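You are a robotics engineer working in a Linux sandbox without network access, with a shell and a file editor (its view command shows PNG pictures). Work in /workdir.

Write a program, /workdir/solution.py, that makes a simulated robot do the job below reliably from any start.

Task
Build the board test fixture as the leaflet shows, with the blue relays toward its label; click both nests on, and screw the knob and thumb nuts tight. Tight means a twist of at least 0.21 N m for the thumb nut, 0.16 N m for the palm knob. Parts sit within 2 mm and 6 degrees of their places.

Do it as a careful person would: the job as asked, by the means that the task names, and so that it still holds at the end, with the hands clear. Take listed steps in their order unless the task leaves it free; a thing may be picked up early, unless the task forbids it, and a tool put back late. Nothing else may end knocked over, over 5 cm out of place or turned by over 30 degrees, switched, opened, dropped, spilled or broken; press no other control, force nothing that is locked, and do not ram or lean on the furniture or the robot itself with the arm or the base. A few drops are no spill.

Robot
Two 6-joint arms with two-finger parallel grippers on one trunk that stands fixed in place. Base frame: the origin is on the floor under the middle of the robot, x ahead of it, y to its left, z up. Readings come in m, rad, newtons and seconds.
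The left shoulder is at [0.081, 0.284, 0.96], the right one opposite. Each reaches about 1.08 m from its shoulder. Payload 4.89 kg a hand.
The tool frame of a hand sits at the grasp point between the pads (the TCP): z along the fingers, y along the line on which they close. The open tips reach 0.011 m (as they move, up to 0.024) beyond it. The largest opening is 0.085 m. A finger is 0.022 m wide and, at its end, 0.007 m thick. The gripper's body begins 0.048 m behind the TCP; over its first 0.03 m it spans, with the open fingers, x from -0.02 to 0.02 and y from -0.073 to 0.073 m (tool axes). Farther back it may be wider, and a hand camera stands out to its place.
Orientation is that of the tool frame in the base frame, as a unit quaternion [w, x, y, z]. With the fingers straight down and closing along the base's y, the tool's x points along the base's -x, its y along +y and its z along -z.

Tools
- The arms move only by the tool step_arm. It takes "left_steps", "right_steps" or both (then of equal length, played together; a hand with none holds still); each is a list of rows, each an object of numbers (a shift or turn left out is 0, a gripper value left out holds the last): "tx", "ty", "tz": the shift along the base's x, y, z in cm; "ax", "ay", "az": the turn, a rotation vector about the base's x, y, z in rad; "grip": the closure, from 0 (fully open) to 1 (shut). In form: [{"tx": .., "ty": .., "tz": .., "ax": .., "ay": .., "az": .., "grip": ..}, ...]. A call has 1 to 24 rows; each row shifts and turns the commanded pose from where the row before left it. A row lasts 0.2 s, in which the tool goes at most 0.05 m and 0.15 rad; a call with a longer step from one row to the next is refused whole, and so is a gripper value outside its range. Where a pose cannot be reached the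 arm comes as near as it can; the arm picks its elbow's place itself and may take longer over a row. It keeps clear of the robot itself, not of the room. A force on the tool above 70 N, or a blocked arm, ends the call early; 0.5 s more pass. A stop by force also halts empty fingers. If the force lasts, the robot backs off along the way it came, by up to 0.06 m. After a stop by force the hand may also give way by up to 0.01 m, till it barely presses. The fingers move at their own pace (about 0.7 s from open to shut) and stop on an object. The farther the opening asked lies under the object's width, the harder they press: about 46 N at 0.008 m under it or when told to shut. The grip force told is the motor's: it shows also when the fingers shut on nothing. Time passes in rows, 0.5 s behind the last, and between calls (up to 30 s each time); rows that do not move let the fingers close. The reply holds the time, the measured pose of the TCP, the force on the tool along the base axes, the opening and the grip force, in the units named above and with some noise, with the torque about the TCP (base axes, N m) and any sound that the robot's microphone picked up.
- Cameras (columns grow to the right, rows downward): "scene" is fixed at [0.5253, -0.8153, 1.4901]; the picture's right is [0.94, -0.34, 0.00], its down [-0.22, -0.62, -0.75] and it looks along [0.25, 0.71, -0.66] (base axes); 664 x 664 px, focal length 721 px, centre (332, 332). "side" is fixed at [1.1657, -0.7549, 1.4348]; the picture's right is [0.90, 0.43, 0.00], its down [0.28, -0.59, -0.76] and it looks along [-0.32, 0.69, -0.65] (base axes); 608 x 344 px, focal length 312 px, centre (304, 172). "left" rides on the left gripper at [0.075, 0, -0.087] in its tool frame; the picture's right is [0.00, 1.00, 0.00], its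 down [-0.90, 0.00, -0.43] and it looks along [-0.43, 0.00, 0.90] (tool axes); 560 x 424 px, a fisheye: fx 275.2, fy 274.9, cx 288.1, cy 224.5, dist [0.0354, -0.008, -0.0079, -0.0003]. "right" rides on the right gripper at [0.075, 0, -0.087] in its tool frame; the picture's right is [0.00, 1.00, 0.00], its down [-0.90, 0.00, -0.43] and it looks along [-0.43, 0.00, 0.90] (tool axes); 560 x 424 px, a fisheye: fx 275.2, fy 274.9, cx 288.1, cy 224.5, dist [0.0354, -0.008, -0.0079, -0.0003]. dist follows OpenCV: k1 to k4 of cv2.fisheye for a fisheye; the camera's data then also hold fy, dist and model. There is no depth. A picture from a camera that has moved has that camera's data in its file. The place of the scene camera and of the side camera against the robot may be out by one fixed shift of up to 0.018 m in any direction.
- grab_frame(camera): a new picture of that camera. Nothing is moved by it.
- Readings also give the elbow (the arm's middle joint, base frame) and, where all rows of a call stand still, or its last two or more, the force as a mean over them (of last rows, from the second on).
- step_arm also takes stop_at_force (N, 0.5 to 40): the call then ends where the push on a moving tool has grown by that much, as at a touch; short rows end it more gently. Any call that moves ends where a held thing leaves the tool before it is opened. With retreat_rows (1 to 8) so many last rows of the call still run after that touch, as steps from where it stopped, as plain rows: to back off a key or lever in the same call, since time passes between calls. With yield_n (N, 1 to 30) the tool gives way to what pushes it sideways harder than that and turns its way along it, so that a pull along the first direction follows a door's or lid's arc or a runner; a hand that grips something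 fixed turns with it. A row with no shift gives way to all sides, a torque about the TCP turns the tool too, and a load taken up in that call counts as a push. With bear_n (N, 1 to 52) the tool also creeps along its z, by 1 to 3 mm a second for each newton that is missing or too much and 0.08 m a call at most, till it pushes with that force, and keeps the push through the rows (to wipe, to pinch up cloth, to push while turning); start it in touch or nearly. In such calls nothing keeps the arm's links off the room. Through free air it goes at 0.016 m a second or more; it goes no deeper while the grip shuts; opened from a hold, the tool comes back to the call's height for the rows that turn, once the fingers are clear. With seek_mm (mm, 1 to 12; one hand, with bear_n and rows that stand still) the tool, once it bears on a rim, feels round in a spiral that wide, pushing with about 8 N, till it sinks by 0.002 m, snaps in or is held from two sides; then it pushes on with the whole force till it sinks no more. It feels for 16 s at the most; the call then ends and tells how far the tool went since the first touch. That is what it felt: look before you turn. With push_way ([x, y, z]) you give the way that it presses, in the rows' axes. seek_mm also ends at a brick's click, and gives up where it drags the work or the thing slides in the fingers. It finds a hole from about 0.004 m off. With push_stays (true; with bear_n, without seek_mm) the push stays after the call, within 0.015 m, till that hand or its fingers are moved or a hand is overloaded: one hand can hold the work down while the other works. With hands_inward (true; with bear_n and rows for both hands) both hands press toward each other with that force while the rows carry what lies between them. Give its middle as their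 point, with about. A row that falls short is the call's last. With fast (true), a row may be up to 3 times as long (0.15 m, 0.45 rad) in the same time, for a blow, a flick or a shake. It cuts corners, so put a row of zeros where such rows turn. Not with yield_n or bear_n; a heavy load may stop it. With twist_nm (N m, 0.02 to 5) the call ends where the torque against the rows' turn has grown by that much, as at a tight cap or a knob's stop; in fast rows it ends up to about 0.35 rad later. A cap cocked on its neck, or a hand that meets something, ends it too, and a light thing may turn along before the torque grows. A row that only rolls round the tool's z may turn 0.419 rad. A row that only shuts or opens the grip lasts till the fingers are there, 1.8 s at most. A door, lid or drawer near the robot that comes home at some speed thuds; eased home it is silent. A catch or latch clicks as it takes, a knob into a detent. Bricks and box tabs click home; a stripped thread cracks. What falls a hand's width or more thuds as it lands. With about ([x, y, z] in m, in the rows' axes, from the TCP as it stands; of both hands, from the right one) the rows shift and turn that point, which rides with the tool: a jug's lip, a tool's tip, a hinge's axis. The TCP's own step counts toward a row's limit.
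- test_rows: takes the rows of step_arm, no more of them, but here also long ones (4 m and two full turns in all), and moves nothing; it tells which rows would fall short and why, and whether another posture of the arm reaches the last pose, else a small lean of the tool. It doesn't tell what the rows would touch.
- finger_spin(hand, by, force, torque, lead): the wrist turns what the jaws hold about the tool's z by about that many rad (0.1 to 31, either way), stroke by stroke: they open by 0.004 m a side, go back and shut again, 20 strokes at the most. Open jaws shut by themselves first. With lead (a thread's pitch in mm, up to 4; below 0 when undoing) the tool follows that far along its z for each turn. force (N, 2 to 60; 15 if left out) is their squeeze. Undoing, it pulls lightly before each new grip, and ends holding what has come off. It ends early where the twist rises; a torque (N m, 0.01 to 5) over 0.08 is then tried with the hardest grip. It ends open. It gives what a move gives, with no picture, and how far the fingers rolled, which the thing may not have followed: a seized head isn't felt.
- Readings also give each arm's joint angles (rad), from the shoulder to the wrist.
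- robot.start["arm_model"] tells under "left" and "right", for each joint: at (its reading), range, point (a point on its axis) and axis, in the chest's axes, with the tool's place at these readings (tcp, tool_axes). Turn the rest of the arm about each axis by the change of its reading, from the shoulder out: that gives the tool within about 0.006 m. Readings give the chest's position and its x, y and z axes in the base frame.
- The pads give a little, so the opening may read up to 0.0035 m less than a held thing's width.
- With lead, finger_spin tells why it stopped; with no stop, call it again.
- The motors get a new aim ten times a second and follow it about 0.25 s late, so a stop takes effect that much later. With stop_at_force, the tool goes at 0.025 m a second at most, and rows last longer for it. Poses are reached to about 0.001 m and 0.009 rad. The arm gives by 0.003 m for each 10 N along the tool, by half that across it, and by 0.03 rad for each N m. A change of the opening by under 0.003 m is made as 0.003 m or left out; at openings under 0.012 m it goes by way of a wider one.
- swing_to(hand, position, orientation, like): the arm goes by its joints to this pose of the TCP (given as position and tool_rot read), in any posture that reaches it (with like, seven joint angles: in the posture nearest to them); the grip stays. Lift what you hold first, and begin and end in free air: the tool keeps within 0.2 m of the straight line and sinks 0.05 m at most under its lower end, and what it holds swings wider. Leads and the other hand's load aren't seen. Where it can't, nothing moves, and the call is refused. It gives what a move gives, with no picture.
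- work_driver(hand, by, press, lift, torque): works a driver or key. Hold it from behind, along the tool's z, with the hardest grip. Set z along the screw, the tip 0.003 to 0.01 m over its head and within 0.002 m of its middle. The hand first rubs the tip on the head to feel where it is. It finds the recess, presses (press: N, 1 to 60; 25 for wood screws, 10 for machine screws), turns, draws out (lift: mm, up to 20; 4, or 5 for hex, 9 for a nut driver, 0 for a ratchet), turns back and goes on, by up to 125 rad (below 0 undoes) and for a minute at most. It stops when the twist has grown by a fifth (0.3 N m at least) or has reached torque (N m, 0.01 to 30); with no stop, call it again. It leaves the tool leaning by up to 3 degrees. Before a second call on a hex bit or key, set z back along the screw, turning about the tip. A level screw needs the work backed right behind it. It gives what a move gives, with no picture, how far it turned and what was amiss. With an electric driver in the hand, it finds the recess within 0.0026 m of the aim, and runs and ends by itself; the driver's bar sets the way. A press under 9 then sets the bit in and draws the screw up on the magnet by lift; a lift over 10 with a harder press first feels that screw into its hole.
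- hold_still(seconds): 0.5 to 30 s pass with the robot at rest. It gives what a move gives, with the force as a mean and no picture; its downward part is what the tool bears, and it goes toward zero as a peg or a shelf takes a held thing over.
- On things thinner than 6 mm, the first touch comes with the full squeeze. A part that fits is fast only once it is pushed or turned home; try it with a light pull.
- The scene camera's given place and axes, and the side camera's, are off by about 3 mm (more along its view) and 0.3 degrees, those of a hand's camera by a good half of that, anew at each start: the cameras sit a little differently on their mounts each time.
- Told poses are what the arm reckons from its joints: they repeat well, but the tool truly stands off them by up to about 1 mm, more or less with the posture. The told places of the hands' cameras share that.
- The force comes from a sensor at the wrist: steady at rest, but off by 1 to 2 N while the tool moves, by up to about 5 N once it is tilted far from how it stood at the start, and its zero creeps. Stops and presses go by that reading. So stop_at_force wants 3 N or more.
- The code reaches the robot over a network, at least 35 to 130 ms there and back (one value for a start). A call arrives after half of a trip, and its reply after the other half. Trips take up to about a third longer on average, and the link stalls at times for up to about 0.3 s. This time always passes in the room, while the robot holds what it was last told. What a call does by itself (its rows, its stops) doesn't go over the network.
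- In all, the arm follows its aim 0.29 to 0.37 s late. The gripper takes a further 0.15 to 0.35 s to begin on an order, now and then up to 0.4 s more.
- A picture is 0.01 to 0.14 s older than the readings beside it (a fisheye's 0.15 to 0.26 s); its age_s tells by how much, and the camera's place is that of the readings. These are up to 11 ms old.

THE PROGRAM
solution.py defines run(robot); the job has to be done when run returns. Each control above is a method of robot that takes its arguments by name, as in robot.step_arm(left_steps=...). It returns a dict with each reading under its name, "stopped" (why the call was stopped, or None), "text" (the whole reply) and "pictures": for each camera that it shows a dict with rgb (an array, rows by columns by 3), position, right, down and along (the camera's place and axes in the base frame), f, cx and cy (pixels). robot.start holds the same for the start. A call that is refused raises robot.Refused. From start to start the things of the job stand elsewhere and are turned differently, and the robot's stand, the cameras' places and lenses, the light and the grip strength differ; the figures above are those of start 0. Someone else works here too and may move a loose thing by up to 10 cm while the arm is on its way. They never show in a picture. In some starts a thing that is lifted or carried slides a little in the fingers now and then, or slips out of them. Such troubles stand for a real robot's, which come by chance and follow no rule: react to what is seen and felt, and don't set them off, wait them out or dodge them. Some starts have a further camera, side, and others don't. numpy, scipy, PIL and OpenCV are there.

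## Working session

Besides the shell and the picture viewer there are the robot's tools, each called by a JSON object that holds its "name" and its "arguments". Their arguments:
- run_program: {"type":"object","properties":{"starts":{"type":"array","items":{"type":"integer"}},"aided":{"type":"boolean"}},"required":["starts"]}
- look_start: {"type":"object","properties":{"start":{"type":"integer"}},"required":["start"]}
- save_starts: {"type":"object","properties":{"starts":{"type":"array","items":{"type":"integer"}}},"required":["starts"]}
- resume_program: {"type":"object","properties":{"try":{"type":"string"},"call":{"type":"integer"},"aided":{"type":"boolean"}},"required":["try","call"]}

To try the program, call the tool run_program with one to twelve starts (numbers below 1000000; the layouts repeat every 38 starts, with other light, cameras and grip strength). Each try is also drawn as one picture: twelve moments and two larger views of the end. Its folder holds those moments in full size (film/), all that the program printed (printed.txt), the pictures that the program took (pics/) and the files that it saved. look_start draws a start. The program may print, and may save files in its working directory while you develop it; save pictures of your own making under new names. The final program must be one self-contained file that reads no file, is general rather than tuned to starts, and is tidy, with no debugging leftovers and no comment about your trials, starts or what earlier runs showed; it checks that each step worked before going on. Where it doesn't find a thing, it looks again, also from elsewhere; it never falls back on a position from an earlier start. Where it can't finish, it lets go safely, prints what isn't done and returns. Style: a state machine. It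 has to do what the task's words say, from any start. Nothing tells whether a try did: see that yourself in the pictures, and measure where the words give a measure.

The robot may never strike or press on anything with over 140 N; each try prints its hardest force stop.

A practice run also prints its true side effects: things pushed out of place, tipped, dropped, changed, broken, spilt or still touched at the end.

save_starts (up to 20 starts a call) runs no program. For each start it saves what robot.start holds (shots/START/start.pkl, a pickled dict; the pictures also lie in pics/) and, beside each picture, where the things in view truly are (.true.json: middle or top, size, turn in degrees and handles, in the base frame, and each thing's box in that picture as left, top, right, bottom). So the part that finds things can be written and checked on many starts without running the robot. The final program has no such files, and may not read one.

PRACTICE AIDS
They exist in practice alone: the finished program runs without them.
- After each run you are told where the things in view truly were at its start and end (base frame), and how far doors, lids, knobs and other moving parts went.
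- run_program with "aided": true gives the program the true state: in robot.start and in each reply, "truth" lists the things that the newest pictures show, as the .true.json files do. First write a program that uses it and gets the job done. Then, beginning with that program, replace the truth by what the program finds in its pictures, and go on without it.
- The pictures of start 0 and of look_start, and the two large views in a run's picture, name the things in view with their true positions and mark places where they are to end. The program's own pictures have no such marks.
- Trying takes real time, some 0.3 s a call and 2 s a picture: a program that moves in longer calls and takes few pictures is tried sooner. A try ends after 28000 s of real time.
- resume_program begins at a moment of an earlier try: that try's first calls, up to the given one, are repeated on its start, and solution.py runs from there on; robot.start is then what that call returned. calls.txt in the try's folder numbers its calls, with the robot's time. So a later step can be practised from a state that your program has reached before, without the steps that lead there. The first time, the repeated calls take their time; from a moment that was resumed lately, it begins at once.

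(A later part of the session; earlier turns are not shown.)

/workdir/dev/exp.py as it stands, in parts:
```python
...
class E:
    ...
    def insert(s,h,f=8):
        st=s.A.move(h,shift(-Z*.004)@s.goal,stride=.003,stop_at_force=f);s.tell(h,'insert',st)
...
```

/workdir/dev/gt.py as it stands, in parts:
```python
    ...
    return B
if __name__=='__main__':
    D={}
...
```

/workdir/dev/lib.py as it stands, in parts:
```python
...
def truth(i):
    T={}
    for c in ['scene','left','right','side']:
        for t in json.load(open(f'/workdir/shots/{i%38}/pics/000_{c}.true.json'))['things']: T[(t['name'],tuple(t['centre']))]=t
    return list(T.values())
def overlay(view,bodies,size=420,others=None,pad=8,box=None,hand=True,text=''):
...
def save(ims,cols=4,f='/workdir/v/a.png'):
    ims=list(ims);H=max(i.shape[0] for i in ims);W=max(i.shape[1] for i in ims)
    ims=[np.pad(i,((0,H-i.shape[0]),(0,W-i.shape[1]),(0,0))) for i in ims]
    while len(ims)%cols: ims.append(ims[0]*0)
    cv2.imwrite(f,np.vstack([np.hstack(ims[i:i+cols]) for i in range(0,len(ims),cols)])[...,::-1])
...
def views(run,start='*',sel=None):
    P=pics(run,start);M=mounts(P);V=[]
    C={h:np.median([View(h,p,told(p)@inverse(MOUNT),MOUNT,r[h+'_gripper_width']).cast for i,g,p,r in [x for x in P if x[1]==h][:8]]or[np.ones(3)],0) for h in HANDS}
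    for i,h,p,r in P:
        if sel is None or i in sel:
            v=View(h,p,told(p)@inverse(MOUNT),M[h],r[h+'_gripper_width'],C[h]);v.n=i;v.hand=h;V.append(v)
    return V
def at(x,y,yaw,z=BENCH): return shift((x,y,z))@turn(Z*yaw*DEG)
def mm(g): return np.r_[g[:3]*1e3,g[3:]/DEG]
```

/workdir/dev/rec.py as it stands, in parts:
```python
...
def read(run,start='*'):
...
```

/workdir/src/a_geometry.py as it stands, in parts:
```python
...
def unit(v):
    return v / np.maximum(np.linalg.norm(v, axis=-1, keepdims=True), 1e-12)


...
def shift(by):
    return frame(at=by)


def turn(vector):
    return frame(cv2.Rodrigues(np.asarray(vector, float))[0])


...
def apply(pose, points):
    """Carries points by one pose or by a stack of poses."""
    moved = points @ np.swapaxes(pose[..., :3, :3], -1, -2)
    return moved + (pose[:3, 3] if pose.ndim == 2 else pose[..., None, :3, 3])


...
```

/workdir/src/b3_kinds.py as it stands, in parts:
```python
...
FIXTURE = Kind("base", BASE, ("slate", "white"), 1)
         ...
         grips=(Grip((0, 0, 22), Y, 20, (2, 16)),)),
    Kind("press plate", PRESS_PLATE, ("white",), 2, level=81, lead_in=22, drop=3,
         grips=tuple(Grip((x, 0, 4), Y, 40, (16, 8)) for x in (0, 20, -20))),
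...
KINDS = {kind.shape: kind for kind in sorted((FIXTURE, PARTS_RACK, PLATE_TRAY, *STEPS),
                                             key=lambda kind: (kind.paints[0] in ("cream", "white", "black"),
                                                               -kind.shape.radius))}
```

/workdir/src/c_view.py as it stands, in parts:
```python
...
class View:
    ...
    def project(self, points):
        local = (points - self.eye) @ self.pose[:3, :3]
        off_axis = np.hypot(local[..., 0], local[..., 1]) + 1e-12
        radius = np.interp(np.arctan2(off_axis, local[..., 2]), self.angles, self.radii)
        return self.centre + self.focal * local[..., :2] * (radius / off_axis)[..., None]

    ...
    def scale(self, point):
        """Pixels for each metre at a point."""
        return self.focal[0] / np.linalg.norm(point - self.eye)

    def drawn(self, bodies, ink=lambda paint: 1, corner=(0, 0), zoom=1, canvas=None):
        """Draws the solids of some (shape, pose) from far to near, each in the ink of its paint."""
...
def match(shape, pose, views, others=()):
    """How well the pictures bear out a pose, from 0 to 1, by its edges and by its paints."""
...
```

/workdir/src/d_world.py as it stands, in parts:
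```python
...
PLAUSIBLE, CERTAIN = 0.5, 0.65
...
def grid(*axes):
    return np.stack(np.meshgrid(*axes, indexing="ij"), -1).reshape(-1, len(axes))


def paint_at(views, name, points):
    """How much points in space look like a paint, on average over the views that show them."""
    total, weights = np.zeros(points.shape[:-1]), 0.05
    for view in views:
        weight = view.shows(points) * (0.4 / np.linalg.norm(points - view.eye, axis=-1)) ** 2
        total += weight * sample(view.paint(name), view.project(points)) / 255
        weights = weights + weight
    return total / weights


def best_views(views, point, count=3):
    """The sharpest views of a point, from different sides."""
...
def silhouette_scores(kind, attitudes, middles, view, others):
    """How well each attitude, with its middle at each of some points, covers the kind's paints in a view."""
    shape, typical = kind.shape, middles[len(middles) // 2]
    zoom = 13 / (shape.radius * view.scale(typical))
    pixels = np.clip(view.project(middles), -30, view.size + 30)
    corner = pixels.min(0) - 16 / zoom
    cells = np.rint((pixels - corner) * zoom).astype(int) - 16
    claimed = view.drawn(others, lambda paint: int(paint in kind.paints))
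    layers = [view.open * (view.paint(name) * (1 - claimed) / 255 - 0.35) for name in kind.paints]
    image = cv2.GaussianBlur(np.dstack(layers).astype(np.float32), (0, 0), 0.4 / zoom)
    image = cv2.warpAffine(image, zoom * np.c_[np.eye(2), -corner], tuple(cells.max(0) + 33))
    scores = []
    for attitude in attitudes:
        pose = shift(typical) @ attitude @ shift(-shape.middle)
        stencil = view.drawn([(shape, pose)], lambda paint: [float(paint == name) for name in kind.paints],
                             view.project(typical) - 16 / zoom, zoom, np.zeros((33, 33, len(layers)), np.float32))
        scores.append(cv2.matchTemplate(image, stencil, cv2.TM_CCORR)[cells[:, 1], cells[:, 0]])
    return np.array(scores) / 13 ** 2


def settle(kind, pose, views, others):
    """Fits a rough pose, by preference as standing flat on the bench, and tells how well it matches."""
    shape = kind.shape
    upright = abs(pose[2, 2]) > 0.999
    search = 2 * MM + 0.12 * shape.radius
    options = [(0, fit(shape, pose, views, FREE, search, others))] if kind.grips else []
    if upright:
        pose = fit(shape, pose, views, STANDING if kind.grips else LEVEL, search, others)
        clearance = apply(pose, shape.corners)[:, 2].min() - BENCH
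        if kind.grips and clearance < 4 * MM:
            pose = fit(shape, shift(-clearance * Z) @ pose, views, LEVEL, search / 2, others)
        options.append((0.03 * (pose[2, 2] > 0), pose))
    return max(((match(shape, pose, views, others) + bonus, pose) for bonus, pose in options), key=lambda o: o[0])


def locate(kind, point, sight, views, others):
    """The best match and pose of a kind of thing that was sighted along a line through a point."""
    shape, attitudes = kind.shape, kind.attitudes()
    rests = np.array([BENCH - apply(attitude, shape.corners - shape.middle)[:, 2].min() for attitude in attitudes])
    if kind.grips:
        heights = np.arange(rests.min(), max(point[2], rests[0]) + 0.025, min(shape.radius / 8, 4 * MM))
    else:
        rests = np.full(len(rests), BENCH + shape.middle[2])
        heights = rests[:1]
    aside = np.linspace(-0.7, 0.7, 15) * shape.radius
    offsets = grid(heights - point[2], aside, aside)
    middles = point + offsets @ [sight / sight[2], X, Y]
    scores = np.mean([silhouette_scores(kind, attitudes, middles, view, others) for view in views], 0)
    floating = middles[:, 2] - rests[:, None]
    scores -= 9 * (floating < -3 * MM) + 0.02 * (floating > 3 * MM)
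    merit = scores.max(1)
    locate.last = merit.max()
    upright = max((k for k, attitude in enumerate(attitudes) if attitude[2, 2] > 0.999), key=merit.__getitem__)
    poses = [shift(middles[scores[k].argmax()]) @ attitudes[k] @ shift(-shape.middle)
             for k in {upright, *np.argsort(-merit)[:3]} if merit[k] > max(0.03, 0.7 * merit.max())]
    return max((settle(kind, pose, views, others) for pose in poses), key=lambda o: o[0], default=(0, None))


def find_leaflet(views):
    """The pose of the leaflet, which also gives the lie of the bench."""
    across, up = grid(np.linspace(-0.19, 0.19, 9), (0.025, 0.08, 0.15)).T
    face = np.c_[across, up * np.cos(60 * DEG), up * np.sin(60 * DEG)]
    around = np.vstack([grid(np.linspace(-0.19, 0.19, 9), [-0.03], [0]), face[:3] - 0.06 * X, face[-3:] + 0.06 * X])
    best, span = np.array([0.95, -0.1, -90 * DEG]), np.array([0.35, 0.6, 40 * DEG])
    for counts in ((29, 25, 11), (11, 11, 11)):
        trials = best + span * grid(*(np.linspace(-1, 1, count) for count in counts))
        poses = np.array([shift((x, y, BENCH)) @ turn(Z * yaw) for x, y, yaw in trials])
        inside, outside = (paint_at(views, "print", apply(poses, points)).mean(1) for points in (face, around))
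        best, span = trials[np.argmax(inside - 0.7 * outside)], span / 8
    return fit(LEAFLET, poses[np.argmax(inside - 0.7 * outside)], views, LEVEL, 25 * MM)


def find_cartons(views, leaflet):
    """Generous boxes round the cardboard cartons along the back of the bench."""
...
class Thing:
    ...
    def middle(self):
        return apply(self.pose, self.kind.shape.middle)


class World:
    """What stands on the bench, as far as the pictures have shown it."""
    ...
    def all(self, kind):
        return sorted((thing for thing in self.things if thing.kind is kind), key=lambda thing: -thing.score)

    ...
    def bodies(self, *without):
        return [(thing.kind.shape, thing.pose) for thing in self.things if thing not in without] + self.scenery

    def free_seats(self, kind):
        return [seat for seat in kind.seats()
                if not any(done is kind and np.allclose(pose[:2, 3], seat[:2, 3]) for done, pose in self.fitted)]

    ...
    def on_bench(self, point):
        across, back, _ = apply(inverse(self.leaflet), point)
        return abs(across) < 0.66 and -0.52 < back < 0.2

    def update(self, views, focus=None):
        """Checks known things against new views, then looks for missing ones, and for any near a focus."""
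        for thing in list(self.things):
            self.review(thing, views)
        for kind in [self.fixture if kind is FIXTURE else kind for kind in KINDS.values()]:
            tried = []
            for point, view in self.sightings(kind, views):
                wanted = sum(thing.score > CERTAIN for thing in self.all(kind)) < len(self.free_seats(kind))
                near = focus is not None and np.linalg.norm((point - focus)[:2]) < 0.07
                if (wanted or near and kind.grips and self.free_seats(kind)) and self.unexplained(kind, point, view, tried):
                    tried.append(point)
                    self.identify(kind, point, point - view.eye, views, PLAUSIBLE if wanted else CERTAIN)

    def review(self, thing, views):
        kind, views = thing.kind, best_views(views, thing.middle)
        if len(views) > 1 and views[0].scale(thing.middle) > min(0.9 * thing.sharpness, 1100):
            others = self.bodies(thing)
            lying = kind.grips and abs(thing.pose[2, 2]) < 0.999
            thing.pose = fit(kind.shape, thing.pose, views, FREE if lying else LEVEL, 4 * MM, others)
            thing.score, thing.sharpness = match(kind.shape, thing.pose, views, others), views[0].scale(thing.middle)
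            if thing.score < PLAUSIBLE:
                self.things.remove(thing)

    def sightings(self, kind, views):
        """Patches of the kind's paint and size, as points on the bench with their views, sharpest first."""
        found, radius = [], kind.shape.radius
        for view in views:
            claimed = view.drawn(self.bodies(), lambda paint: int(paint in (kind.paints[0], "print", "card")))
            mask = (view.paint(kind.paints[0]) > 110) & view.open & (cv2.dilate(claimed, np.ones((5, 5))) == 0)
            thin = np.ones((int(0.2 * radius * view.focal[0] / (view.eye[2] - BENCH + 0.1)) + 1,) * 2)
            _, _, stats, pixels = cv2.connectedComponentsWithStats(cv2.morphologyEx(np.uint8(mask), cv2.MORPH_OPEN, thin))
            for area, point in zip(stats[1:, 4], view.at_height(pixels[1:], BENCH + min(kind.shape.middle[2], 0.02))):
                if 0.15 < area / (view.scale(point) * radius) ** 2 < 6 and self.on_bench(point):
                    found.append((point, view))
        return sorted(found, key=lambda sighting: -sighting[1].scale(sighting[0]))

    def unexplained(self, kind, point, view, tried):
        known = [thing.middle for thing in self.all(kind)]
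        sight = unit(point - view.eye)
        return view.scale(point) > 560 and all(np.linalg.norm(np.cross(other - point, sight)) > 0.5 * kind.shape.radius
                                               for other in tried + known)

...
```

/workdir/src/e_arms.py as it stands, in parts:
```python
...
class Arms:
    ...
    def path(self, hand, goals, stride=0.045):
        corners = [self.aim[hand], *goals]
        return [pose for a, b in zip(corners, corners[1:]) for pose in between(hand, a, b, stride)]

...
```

{"name": "run_program", "arguments": {"starts": [45,58,59,61,63,73]}}

```text
start 45: the program ran to its end; ended at 47 s after 28 calls; force stops 0; side effects: none; picture: runs/016_start45/film.png
truly, at the start (base frame, m): fixture base middle [0.837, -0.09, 0.791], turned 105.0 degrees; relay board middle [0.65, -0.136, 0.759], turned 121.0 degrees; brass pillar middle [0.908, 0.274, 0.76], turned 134.0 degrees; brass pillar middle [0.727, 0.135, 0.76], turned 62.0 degrees; brass pillar middle [0.936, 0.091, 0.76], turned 15.0 degrees; brass pillar middle [0.603, 0.064, 0.76], turned -78.0 degrees; probe plate middle [0.856, -0.312, 0.764], turned -88.0 degrees; press plate middle [0.766, -0.315, 0.769], turned -88.0 degrees; probe block middle [0.785, 0.055, 0.749], turned -146.0 degrees; spring sleeve middle [0.655, -0.049, 0.755], turned -70.0 degrees; presser pin middle [0.647, 0.335, 0.756], turned 50.0 degrees; probe block middle [0.711, 0.28, 0.749], turned -84.0 degrees; spring sleeve middle [0.66, 0.04, 0.755], turned -53.0 degrees; presser pin middle [0.774, 0.384, 0.756], turned -130.0 degrees; board nest middle [0.592, 0.24, 0.745], turned 75.0 degrees; thumb nut middle [0.633, -0.118, 0.749], turned -113.0 degrees
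truly, at the end (base frame, m): fixture base middle [0.837, -0.09, 0.791], turned 105.0 degrees; relay board middle [0.65, -0.136, 0.759], turned 121.0 degrees; brass pillar middle [0.908, 0.274, 0.76], turned 134.0 degrees; brass pillar middle [0.727, 0.135, 0.76], turned 62.0 degrees; brass pillar middle [0.936, 0.091, 0.76], turned 15.0 degrees; brass pillar middle [0.603, 0.064, 0.76], turned -78.0 degrees; probe plate middle [0.856, -0.312, 0.764], turned -88.0 degrees; press plate middle [0.766, -0.315, 0.769], turned -88.0 degrees; probe block middle [0.785, 0.055, 0.749], turned -146.0 degrees; spring sleeve middle [0.655, -0.049, 0.755], turned -70.0 degrees; presser pin middle [0.647, 0.335, 0.756], turned 50.0 degrees; probe block middle [0.711, 0.28, 0.749], turned -84.0 degrees; spring sleeve middle [0.66, 0.04, 0.755], turned -53.0 degrees; presser pin middle [0.774, 0.384, 0.756], turned -130.0 degrees; board nest middle [0.592, 0.24, 0.745], turned 75.0 degrees; thumb nut middle [0.633, -0.118, 0.749], turned -113.0 degrees
leaflet 0.66

start 58: the program ran to its end; ended at 40 s after 27 calls; force stops 0; side effects: none; picture: runs/016_start58/film.png
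truly, at the start (base frame, m): fixture base middle [0.617, -0.394, 0.791], turned 61.0 degrees; relay board middle [0.419, -0.457, 0.76], turned 10.0 degrees; brass pillar middle [0.862, -0.054, 0.76], turned 13.0 degrees; brass pillar middle [0.833, -0.42, 0.76], turned -34.0 degrees; brass pillar middle [0.682, -0.133, 0.76], turned 112.0 degrees; brass pillar middle [0.61, -0.562, 0.76], turned -60.0 degrees; probe plate middle [0.553, -0.696, 0.764], turned -130.0 degrees; press plate middle [0.485, -0.638, 0.769], turned -130.0 degrees; probe block middle [0.883, -0.004, 0.749], turned -60.0 degrees; spring sleeve middle [0.719, -0.285, 0.755], turned 156.0 degrees; presser pin middle [0.991, -0.272, 0.756], turned 23.0 degrees; probe block middle [1.013, -0.404, 0.749], turned -40.0 degrees; spring sleeve middle [0.81, -0.07, 0.755], turned 114.0 degrees; presser pin middle [0.893, -0.418, 0.756], turned 109.0 degrees; board nest middle [0.759, -0.122, 0.745], turned 46.0 degrees; thumb nut middle [0.407, -0.473, 0.749], turned -102.0 degrees
truly, at the end (base frame, m): fixture base middle [0.617, -0.394, 0.791], turned 61.0 degrees; relay board middle [0.419, -0.457, 0.76], turned 10.0 degrees; brass pillar middle [0.862, -0.054, 0.76], turned 13.0 degrees; brass pillar middle [0.833, -0.42, 0.76], turned -34.0 degrees; brass pillar middle [0.682, -0.133, 0.76], turned 112.0 degrees; brass pillar middle [0.61, -0.562, 0.76], turned -60.0 degrees; probe plate middle [0.553, -0.696, 0.764], turned -130.0 degrees; press plate middle [0.485, -0.638, 0.769], turned -130.0 degrees; probe block middle [0.883, -0.004, 0.749], turned -60.0 degrees; spring sleeve middle [0.719, -0.285, 0.755], turned 156.0 degrees; presser pin middle [0.991, -0.272, 0.756], turned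 23.0 degrees; probe block middle [1.013, -0.404, 0.749], turned -40.0 degrees; spring sleeve middle [0.81, -0.07, 0.755], turned 114.0 degrees; presser pin middle [0.893, -0.418, 0.756], turned 109.0 degrees; board nest middle [0.759, -0.122, 0.745], turned 46.0 degrees; thumb nut middle [0.407, -0.473, 0.749], turned -102.0 degrees
leaflet 0.59

start 59: the program ran to its end; ended at 48 s after 29 calls; force stops 0; side effects: none; picture: runs/016_start59/film.png
truly, at the start (base frame, m): fixture base middle [0.665, -0.259, 0.791], turned -64.0 degrees; relay board middle [0.502, -0.745, 0.748], turned -94.0 degrees; brass pillar middle [0.844, -0.337, 0.771], turned 55.0 degrees; brass pillar middle [0.732, -0.449, 0.76], turned 141.0 degrees; brass pillar middle [0.829, -0.042, 0.76], turned 68.0 degrees; brass pillar middle [1.024, -0.321, 0.76], turned -128.0 degrees; probe plate middle [0.589, -0.597, 0.764], turned -142.0 degrees; press plate middle [0.534, -0.526, 0.769], turned -142.0 degrees; probe block middle [0.783, -0.156, 0.749], turned 75.0 degrees; spring sleeve middle [1.033, -0.233, 0.755], turned -31.0 degrees; presser pin middle [0.949, 0.002, 0.756], turned 173.0 degrees; probe block middle [0.809, -0.426, 0.749], turned -164.0 degrees; spring sleeve middle [0.795, -0.098, 0.755], turned 167.0 degrees; presser pin middle [0.972, -0.367, 0.756], turned 162.0 degrees; board nest middle [0.858, -0.344, 0.745], turned 135.0 degrees; thumb nut middle [0.376, -0.583, 0.747], turned -166.0 degrees
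truly, at the end (base frame, m): fixture base middle [0.665, -0.259, 0.791], turned -64.0 degrees; relay board middle [0.502, -0.745, 0.748], turned -94.0 degrees; brass pillar middle [0.844, -0.337, 0.771], turned 55.0 degrees; brass pillar middle [0.732, -0.449, 0.76], turned 141.0 degrees; brass pillar middle [0.829, -0.042, 0.76], turned 68.0 degrees; brass pillar middle [1.024, -0.321, 0.76], turned -128.0 degrees; probe plate middle [0.589, -0.597, 0.764], turned -142.0 degrees; press plate middle [0.534, -0.526, 0.769], turned -142.0 degrees; probe block middle [0.783, -0.156, 0.749], turned 75.0 degrees; spring sleeve middle [1.033, -0.233, 0.755], turned -31.0 degrees; presser pin middle [0.949, 0.002, 0.756], turned 173.0 degrees; probe block middle [0.809, -0.426, 0.749], turned -164.0 degrees; spring sleeve middle [0.795, -0.098, 0.755], turned 167.0 degrees; presser pin middle [0.972, -0.367, 0.756], turned 162.0 degrees; board nest middle [0.858, -0.344, 0.745], turned 135.0 degrees; thumb nut middle [0.376, -0.583, 0.747], turned -166.0 degrees
leaflet 0.54

start 61: the program ran to its end; ended at 42 s after 27 calls; force stops 0; side effects: none; picture: runs/016_start61/film.png
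truly, at the start (base frame, m): fixture base middle [0.599, -0.299, 0.791], turned -97.0 degrees; relay board middle [0.383, -0.702, 0.748], turned -111.0 degrees; brass pillar middle [0.808, -0.078, 0.76], turned 134.0 degrees; brass pillar middle [0.875, -0.031, 0.771], turned 73.0 degrees; brass pillar middle [0.649, -0.146, 0.76], turned 143.0 degrees; brass pillar middle [0.807, -0.278, 0.76], turned -100.0 degrees; probe plate middle [0.625, -0.638, 0.764], turned -126.0 degrees; press plate middle [0.552, -0.585, 0.769], turned -126.0 degrees; probe block middle [0.983, 0.037, 0.749], turned 142.0 degrees; spring sleeve middle [0.88, -0.503, 0.755], turned -89.0 degrees; presser pin middle [0.84, -0.181, 0.756], turned 84.0 degrees; probe block middle [0.941, -0.08, 0.749], turned -144.0 degrees; spring sleeve middle [0.85, -0.111, 0.755], turned 80.0 degrees; presser pin middle [0.991, -0.015, 0.756], turned 118.0 degrees; board nest middle [0.869, -0.046, 0.745], turned -135.0 degrees; thumb nut middle [0.431, -0.434, 0.747], turned -36.0 degrees
truly, at the end (base frame, m): fixture base middle [0.599, -0.299, 0.791], turned -97.0 degrees; relay board middle [0.383, -0.702, 0.748], turned -111.0 degrees; brass pillar middle [0.808, -0.078, 0.76], turned 134.0 degrees; brass pillar middle [0.875, -0.031, 0.771], turned 73.0 degrees; brass pillar middle [0.649, -0.146, 0.76], turned 143.0 degrees; brass pillar middle [0.807, -0.278, 0.76], turned -100.0 degrees; probe plate middle [0.625, -0.638, 0.764], turned -126.0 degrees; press plate middle [0.552, -0.585, 0.769], turned -126.0 degrees; probe block middle [0.983, 0.037, 0.749], turned 142.0 degrees; spring sleeve middle [0.88, -0.503, 0.755], turned -89.0 degrees; presser pin middle [0.84, -0.181,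 0.756], turned 84.0 degrees; probe block middle [0.941, -0.08, 0.749], turned -144.0 degrees; spring sleeve middle [0.85, -0.111, 0.755], turned 80.0 degrees; presser pin middle [0.991, -0.015, 0.756], turned 118.0 degrees; board nest middle [0.869, -0.046, 0.745], turned -135.0 degrees; thumb nut middle [0.431, -0.434, 0.747], turned -36.0 degrees
leaflet 0.54

start 63: the program ran to its end; ended at 48 s after 28 calls; force stops 0; side effects: none; picture: runs/016_start63/film.png
truly, at the start (base frame, m): fixture base middle [0.875, -0.05, 0.791], turned -90.0 degrees; relay board middle [0.943, -0.563, 0.748], turned 57.0 degrees; brass pillar middle [0.771, 0.436, 0.76], turned -79.0 degrees; brass pillar middle [0.953, 0.067, 0.76], turned 118.0 degrees; brass pillar middle [0.729, -0.049, 0.76], turned 124.0 degrees; brass pillar middle [0.762, -0.07, 0.76], turned -91.0 degrees; probe plate middle [0.982, -0.335, 0.764], turned -89.0 degrees; press plate middle [0.892, -0.337, 0.769], turned -89.0 degrees; probe block middle [0.691, 0.315, 0.749], turned 45.0 degrees; spring sleeve middle [0.669, -0.197, 0.755], turned 29.0 degrees; presser pin middle [0.782, 0.244, 0.756], turned -51.0 degrees; probe block middle [0.965, -0.128, 0.749], turned 105.0 degrees; spring sleeve middle [0.904, 0.079, 0.755], turned 99.0 degrees; presser pin middle [0.988, 0.012, 0.756], turned 5.0 degrees; board nest middle [0.733, 0.017, 0.745], turned 0.0 degrees; thumb nut middle [0.924, -0.523, 0.747], turned -68.0 degrees
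truly, at the end (base frame, m): fixture base middle [0.875, -0.05, 0.791], turned -90.0 degrees; relay board middle [0.943, -0.563, 0.748], turned 57.0 degrees; brass pillar middle [0.771, 0.436, 0.76], turned -79.0 degrees; brass pillar middle [0.953, 0.067, 0.76], turned 118.0 degrees; brass pillar middle [0.729, -0.049, 0.76], turned 124.0 degrees; brass pillar middle [0.762, -0.07, 0.76], turned -91.0 degrees; probe plate middle [0.982, -0.335, 0.764], turned -89.0 degrees; press plate middle [0.892, -0.337, 0.769], turned -89.0 degrees; probe block middle [0.691, 0.315, 0.749], turned 45.0 degrees; spring sleeve middle [0.669, -0.197, 0.755], turned 29.0 degrees; presser pin middle [0.782, 0.244, 0.756], turned -51.0 degrees; probe block middle [0.965, -0.128, 0.749], turned 105.0 degrees; spring sleeve middle [0.904, 0.079, 0.755], turned 99.0 degrees; presser pin middle [0.988, 0.012, 0.756], turned 5.0 degrees; board nest middle [0.733, 0.017, 0.745], turned 0.0 degrees; thumb nut middle [0.924, -0.523, 0.747], turned -68.0 degrees
leaflet 0.63

start 73: the program ran to its end; ended at 49 s after 28 calls; force stops 0; side effects: none; picture: runs/016_start73/film.png
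truly, at the start (base frame, m): fixture base middle [0.857, 0.039, 0.791], turned 28.0 degrees; relay board middle [0.645, -0.17, 0.752], turned -43.0 degrees; brass pillar middle [0.873, 0.357, 0.76], turned -31.0 degrees; brass pillar middle [0.689, 0.213, 0.746], turned -175.0 degrees; brass pillar middle [0.829, 0.39, 0.76], turned -104.0 degrees; brass pillar middle [0.864, 0.412, 0.76], turned 42.0 degrees; probe plate middle [0.885, -0.165, 0.764], turned -65.0 degrees; press plate middle [0.804, -0.203, 0.769], turned -65.0 degrees; probe block middle [0.664, 0.047, 0.749], turned -148.0 degrees; spring sleeve middle [0.601, 0.233, 0.755], turned -91.0 degrees; presser pin middle [1.025, 0.262, 0.756], turned 45.0 degrees; probe block middle [0.659, 0.004, 0.749], turned 93.0 degrees; spring sleeve middle [0.603, 0.065, 0.755], turned 60.0 degrees; presser pin middle [0.758, 0.413, 0.756], turned 160.0 degrees; board nest middle [0.688, 0.171, 0.745], turned 86.0 degrees; thumb nut middle [0.783, -0.475, 0.747], turned 149.0 degrees
truly, at the end (base frame, m): fixture base middle [0.857, 0.039, 0.791], turned 28.0 degrees; relay board middle [0.645, -0.17, 0.752], turned -43.0 degrees; brass pillar middle [0.873, 0.357, 0.76], turned -31.0 degrees; brass pillar middle [0.689, 0.213, 0.746], turned -175.0 degrees; brass pillar middle [0.829, 0.39, 0.76], turned -104.0 degrees; brass pillar middle [0.864, 0.412, 0.76], turned 42.0 degrees; probe plate middle [0.885, -0.165, 0.764], turned -65.0 degrees; press plate middle [0.804, -0.203, 0.769], turned -65.0 degrees; probe block middle [0.664, 0.047, 0.749], turned -148.0 degrees; spring sleeve middle [0.601, 0.233, 0.755], turned -91.0 degrees; presser pin middle [1.025, 0.262, 0.756], turned 45.0 degrees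; probe block middle [0.659, 0.004, 0.749], turned 93.0 degrees; spring sleeve middle [0.603, 0.065, 0.755], turned 60.0 degrees; presser pin middle [0.758, 0.413, 0.756], turned 160.0 degrees; board nest middle [0.688, 0.171, 0.745], turned 86.0 degrees; thumb nut middle [0.783, -0.475, 0.747], turned 149.0 degrees
leaflet 0.71
```

```bash
cd /workdir
cat > dev/sv.py <<'E'
from lib import *
NAMES={'fixture base':'base','brass pillar':'pillar','spring sleeve':'sleeve','board nest':'nest'}
def report(W,s,verbose=False):
    T=truth(s);used=set();out=[];sc=[]
    for t in T:
        n=NAMES.get(t['name'],t['name']);C=[x for x in W.things if x.kind.name==n]
        x=min(C,key=lambda x:np.linalg.norm(x.middle-t['centre']),default=None)
        if x is None or np.linalg.norm(x.middle-t['centre'])>.02: out.append(f"MISS {n} {t['centre']}");continue
        used.add(x);d=(x.middle-t['centre'])*1e3;tilt=np.arccos(abs(x.pose[2,2]) if x.kind.reversible else x.pose[2,2])/DEG
        p=360/x.kind.symmetry;dy=0 if x.kind.symmetry==ROUND else (np.arctan2(x.pose[1,0],x.pose[0,0])/DEG-t['yaw']+p/2)%p-p/2
        sc.append(x.score)
        if verbose or np.abs(d).max()>3 or abs(tilt-t['tilt'])>8 or abs(dy)>6 or x.score<CERTAIN: out.append(f"{n} d{d.round(1)} tilt {tilt:.0f}/{t['tilt']} dyaw {dy:.0f} s{x.score:.2f}")
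    for k in KINDS.values():
        if len(W.all(k))!=len(k.places): out.append(f"COUNT {k.name} {[(x.middle.round(3).tolist(),round(float(x.score),2)) for x in W.all(k) if x not in used]}")
    return f'median {np.median(sc):.2f} '+'; '.join(out)
def survey(run,s):
    V=views(run,s)[:14];W=World();W.leaflet=find_leaflet(V[:4] if run!=5 else V[2:6]+V[9:14]);W.leaflet=fit(LEAFLET,W.leaflet,V,LEVEL,8*MM)
    W.scenery=[(LEAFLET,W.leaflet),*find_cartons(V,W.leaflet)]
    W.update(V);return V,W
if __name__=='__main__':
    for a in sys.argv[1:]:
        run,s=map(int,a.split(':'));t=time.time();V,W=survey(run,s)
        print(a,f'{time.time()-t:.0f}s',report(W,s),flush=True)
    save([overlay(v,W.bodies(),560,box=(0,0,560,424)) for v in V[5:14]],3)
E
python3 dev/sv.py 16:45 16:58 16:59 16:61 16:63 16:73
```

```text
16:45 27s median 0.81 MISS press plate [0.766, -0.315, 0.769]; MISS thumb nut [0.633, -0.118, 0.749]; COUNT press plate []; COUNT presser pin [([0.798, -0.356, 0.761], 0.58), ([0.805, -0.271, 0.761], 0.58), ([0.8, -0.384, 0.746], 0.52)]; COUNT thumb nut [([0.979, -0.319, 0.748], 0.92)]
16:58 29s median 0.82 MISS press plate [0.485, -0.638, 0.769]; presser pin d[ 3.8  2.3 -0.6] tilt 21/0 dyaw 0 s0.78; MISS thumb nut [0.407, -0.473, 0.749]; COUNT press plate []; COUNT presser pin [([0.488, -0.696, 0.759], 0.59), ([0.545, -0.634, 0.756], 0.55)]
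16:59 18s median 0.80 MISS press plate [0.534, -0.526, 0.769]; presser pin d[3.4 1.6 1.7] tilt 28/0 dyaw 0 s0.50; COUNT press plate []; COUNT presser pin [([0.765, -0.728, 0.76], 0.72), ([0.609, -0.53, 0.744], 0.6), ([0.545, -0.469, 0.746], 0.56), ([0.597, -0.515, 0.747], 0.56), ([0.504, -0.597, 0.748], 0.55)]
16:61 18s median 0.85 MISS press plate [0.552, -0.585, 0.769]; presser pin d[ 8.8  3.3 -3.1] tilt 29/0 dyaw 0 s0.75; COUNT press plate []; COUNT presser pin [([0.609, -0.577, 0.762], 0.63), ([0.56, -0.646, 0.761], 0.57), ([0.624, -0.555, 0.744], 0.57), ([0.544, -0.665, 0.749], 0.55)]; COUNT thumb nut [([0.377, -0.637, 0.748], 0.92), ([0.655, -0.243, 0.746], 0.51)]
16:63 18s median 0.82 MISS press plate [0.892, -0.337, 0.769]; COUNT press plate []
16:73 21s median 0.79 MISS press plate [0.804, -0.203, 0.769]; probe block d[-1.  -2.5  3.1] tilt 4/0 dyaw -1 s0.73; presser pin d[-0.9 -0.8 -0.9] tilt 0/0 dyaw 0 s0.64; COUNT press plate []; COUNT presser pin [([0.862, -0.223, 0.759], 0.54), ([0.821, -0.154, 0.768], 0.51)]; COUNT thumb nut [([0.68, -0.461, 0.747], 0.9), ([0.798, 0.014, 0.751], 0.55)]
```

View /workdir/v/a.png

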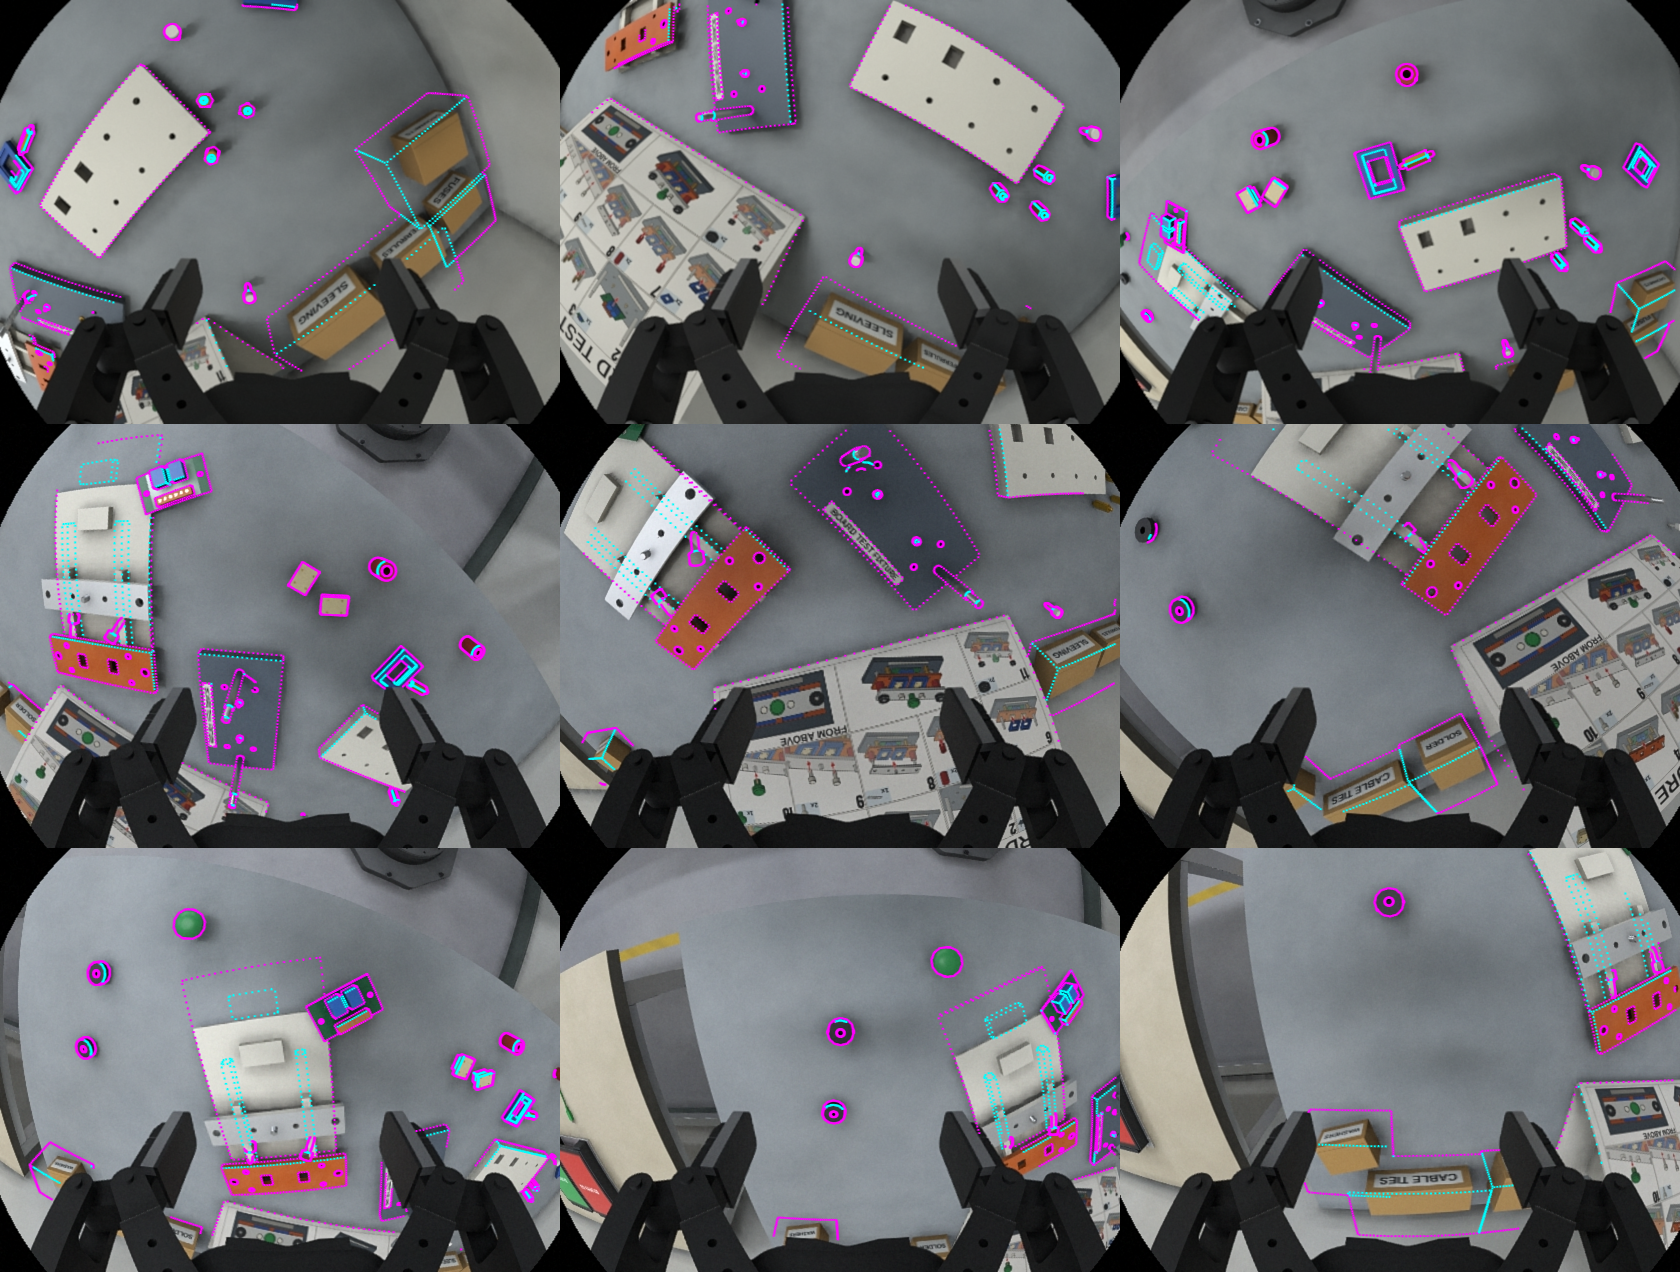

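```bash
cd /workdir && python3 - <<'E'
s=open('src/d_world.py').read()
s=s.replace('''    claimed = view.drawn(others, lambda paint: int(paint in kind.paints))
    layers = [view.open * (view.paint(name) * (1 - claimed) / 255 - 0.35) for name in kind.paints]
''','''    known = view.drawn(others, lambda paint: 2 if paint in kind.paints else int(paint != "cream"))
    layers = [view.open * (view.paint(name) * (known < 2) / 255 - np.where(known == 1, 0.1, 0.35))
              for name in kind.paints]
''')
s=s.replace('''def find_leaflet(''','''def locate_by_outline(kind, bench, views, others):
    """The best match and pose of a flat thing that only its edges tell from the bench."""
    xs, ys = np.arange(-720, 721, 3) * MM, np.arange(-580, 241, 3) * MM
    across, along = (np.arange(-32, 33) * 3 * MM,) * 2
    trials = []
    for level in (0, 0.012, 0.02):
        spots = apply(bench, grid(xs, ys, [level + 8 * MM])).reshape(len(xs), len(ys), 3)
        edge, paint = (paint_at(views, name, spots) for name in ("edge", kind.paints[0]))
        image = np.float32(np.dstack([edge, paint * (1 - edge)]))
        for yaw in np.arange(0, 180, 4) * DEG:
            own = np.abs(grid(across, along) @ turn(Z * yaw)[:2, :2])
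            outside = (own - kind.shape.corners.max(0)[:2]).max(1).reshape(65, 65)
            rim, face = np.abs(outside) < 2.5 * MM, outside < -6 * MM
            scores = cv2.matchTemplate(image, np.float32(np.dstack([rim / rim.sum(), face / face.sum()])), cv2.TM_CCORR)
            _, score, _, (column, row) = cv2.minMaxLoc(scores)
            trials.append((score, bench @ shift((xs[row + 32], ys[column + 32], level)) @ turn(Z * yaw)))
    return best(settle(kind, pose, best_views(views, pose[:3, 3]), others) for _, pose in ranked(trials)[:6])


def find_leaflet(''')
s=s.replace('''def paint_at(''','''def ranked(options):
    """Tuples in the order of their first item, the greatest first."""
    return sorted(options, key=lambda option: -option[0])


def best(options):
    return next(iter(ranked(options)), (0, None))


def paint_at(''')
s=s.replace("return max(((match(shape, pose, views, others) + bonus, pose) for bonus, pose in options), key=lambda o: o[0])","return best((match(shape, pose, views, others) + bonus, pose) for bonus, pose in options)")
s=s.replace("return max((settle(kind, pose, views, others) for pose in poses), key=lambda o: o[0], default=(0, None))","return best(settle(kind, pose, views, others) for pose in poses)")
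s=s.replace("    best, span = np.array([0.95","    centre, span = np.array([0.95").replace("trials = best + span","trials = centre + span").replace("        best, span = trials[","        centre, span = trials[")
s=s.replace("np.array([0.95, -0.1, -90 * DEG]), np.array([0.35, 0.6, 40 * DEG])","np.array([0.95, -0.15, -95 * DEG]), np.array([0.35, 0.65, 56 * DEG])").replace("(29, 25, 11)","(29, 27, 15)")
a=s.index('        for kind in [self.fixture if');b=s.index('    def review(')
s=s[:a]+'''        for kind in [self.fixture if kind is FIXTURE else kind for kind in KINDS.values()]:
            if kind.paints[0] != "metal":
                self.notice(kind, views, focus if kind.grips and self.free_seats(kind) else None)
            elif self.lacks(kind):
                self.accept(kind, *locate_by_outline(kind, self.leaflet, views, self.bodies(*self.all(kind))), views)

    def lacks(self, kind):
        return sum(thing.score > CERTAIN for thing in self.all(kind)) < len(self.free_seats(kind))

'''+s[b:]
a=s.index('    def unexplained(')
s=s[:a]+'''    def notice(self, kind, views, focus):
        tried = []
        for point, view in self.sightings(kind, views) if self.lacks(kind) or focus is not None else ():
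            sight, clearest = unit(point - view.eye), best_views(views, point)
            fresh = all(np.linalg.norm(np.cross(other - point, sight)) > 0.5 * kind.shape.radius
                        for other in tried + [thing.middle for thing in self.all(kind)])
            near = focus is not None and np.linalg.norm((point - focus)[:2]) < 0.07
            if fresh and len(clearest) > 1 and (near or self.lacks(kind)):
                tried.append(point)
                self.accept(kind, *locate(kind, point, sight, clearest, self.bodies()), clearest)

    def accept(self, kind, score, pose, views):
        """Takes in a find, in place of poorer finds of its kind on the same spot."""
        if score > (PLAUSIBLE if self.lacks(kind) else CERTAIN):
            new = Thing(kind, pose, score, max(view.scale(pose[:3, 3]) for view in views))
            rivals = [old for old in self.all(kind) if np.linalg.norm(old.middle - new.middle) < 0.5 * kind.shape.radius]
            if all(old.score < score for old in rivals):
                self.things = [thing for thing in self.things if thing not in rivals] + [new]
'''
s=s.replace("< 6 and self.on_bench(point):","< 6 and view.scale(point) > 560 and self.on_bench(point):")
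open('src/d_world.py','w').write(s)
s=open('src/b3_kinds.py').read()
open('src/b3_kinds.py','w').write(s.replace('PRESS_PLATE, ("white",)','PRESS_PLATE, ("metal",)'))
E
(python3 dev/sv.py 5:1 5:2 5:10 5:14 5:15 5:17 > /tmp/o2 2>&1 &  python3 dev/sv.py 16:45 16:58 16:73 16:61 16:63 16:59; wait; cat /tmp/o2)
```

```text
16:45 38s median 0.81 MISS thumb nut [0.633, -0.118, 0.749]; COUNT presser pin [([0.794, -0.273, 0.758], 0.63), ([0.798, -0.356, 0.762], 0.56), ([0.805, -0.381, 0.749], 0.51)]
16:58 32s median 0.82 presser pin d[ 3.8  2.3 -0.6] tilt 21/0 dyaw 0 s0.78; MISS thumb nut [0.407, -0.473, 0.749]; COUNT presser pin [([0.477, -0.688, 0.764], 0.58), ([0.531, -0.624, 0.762], 0.51)]; COUNT thumb nut [([0.282, -0.651, 0.748], 0.86), ([0.496, -0.615, 0.739], 0.76), ([0.695, -0.337, 0.736], 0.65), ([0.531, -0.575, 0.747], 0.62), ([0.658, -0.315, 0.741], 0.53)]
16:73 28s median 0.80 probe block d[-1.  -2.5  3.1] tilt 4/0 dyaw -1 s0.73; presser pin d[-0.9 -0.8 -0.9] tilt 0/0 dyaw 0 s0.64; COUNT presser pin [([0.816, -0.221, 0.765], 0.54), ([0.794, -0.151, 0.77], 0.54), ([0.848, -0.239, 0.77], 0.52), ([0.821, -0.15, 0.767], 0.52), ([0.86, -0.264, 0.767], 0.51)]
16:61 28s median 0.85 MISS presser pin [0.991, -0.015, 0.756]; COUNT presser pin [([0.599, -0.566, 0.759], 0.69), ([0.548, -0.634, 0.761], 0.56)]; COUNT thumb nut [([0.377, -0.637, 0.748], 0.92), ([0.606, -0.534, 0.747], 0.57)]
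16:63 25s median 0.82 
16:59 22s median 0.80 presser pin d[3.3 1.5 2. ] tilt 28/0 dyaw 0 s0.50; MISS presser pin [0.972, -0.367, 0.756]; COUNT presser pin [([0.765, -0.728, 0.76], 0.72), ([0.611, -0.513, 0.747], 0.52), ([0.986, -0.401, 0.75], 0.51), ([0.503, -0.594, 0.752], 0.51)]
5:1 34s median 0.81 COUNT thumb nut [([0.595, -0.323, 0.747], 0.84), ([0.728, -0.018, 0.745], 0.53)]
5:2 37s median 0.81 
5:10 24s median 0.78 probe plate d[ 1.7 -3.  -2.5] tilt 179/0 dyaw -0 s0.88; COUNT presser pin [([0.701, -0.211, 0.752], 0.55)]
5:14 40s median 0.82 pillar d[-2.4  1.3 -6.3] tilt 5/0 dyaw 0 s0.75; COUNT presser pin [([0.616, -0.232, 0.743], 0.56)]; COUNT thumb nut [([0.39, -0.215, 0.748], 0.82), ([0.807, 0.124, 0.748], 0.52), ([0.547, -0.068, 0.748], 0.5)]
5:15 35s median 0.82 probe plate d[ 2.3 -4.1 -1.7] tilt 0/0 dyaw 0 s0.88; presser pin d[ 1.2 -0.4 -0.2] tilt 0/0 dyaw 0 s0.60; presser pin d[ 0.6 -0.5  0.4] tilt 0/0 dyaw 0 s0.64; COUNT presser pin [([0.803, -0.19, 0.756], 0.53), ([0.88, -0.183, 0.748], 0.53)]; COUNT thumb nut [([0.68, -0.435, 0.748], 0.87), ([0.812, 0.147, 0.749], 0.56), ([0.844, -0.183, 0.746], 0.51), ([0.812, 0.057, 0.747], 0.5)]
5:17 28s median 0.79 COUNT thumb nut [([0.405, -0.142, 0.746], 0.8), ([0.606, 0.041, 0.746], 0.57), ([0.589, 0.037, 0.741], 0.55)]
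```

```bash
cd /workdir && cat > /tmp/a.py <<'E'
import sys;sys.path.insert(0,'/workdir/dev')
from lib import *
ims=[]
for s,p in ((59,(0.972,-0.367)),(59,(.949,.002)),(61,(0.991,-0.015)),(58,(.991,-.272)),(59,(.765,-.728))):
    V=views(16,s);P=at(*p,0);c=P[:3,3]+Z*.016;W=best_views(V,c)
    sc,q=locate(KINDS[PIN],c,unit(c-W[0].eye),W,[]);print(s,[int(v.scale(c)) for v in W],match(PIN,P,W),match.last,sc,locate.last,q is not None and mm(gap(P,q)))
    for v in (W+W)[:3]:
        u=v.project(c);b=(*(u-35),*(u+35));ims.append(overlay(v,[(PIN,q if q is not None else P)],200,box=b));r=v.rgb;v.rgb=np.dstack([v.paint('white')]*3);ims.append(overlay(v,[],200,box=b));v.rgb=r
save(ims,6)
E
python3 /tmp/a.py
```

```text
59 [914, 844, 720] 0.5033748624425759 [0.42 0.6 ] 0.7572179815987949 0.3459438 [-1.15 -1.6   0.74  0.01  0.02 18.54]
59 [886, 677, 623] 0.4484744557021057 [0.44 0.45] 0.5071584729587372 0.13468659 [  12.45   -0.01    0.55   32.87   -1.63 -162.15]
61 [880, 669, 488] 0.6309319484017678 [0.62 0.64] 0.7513833928791837 0.29317006 [ 15.62   7.19  -0.98 -39.62 -22.58 172.12]
58 [999, 771, 539] 0.6811933680935257 [0.65 0.72] 0.8233304878351022 0.30932865 [   7.39    6.66    1.06   25.23   17.12 -171.34]
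59 [785, 713, 652] 0.2627892325710758 [0.23 0.3 ] 0.3626285583325458 0.6988632 [-13.62  19.68  19.39   0.     0.    -8.78]
```

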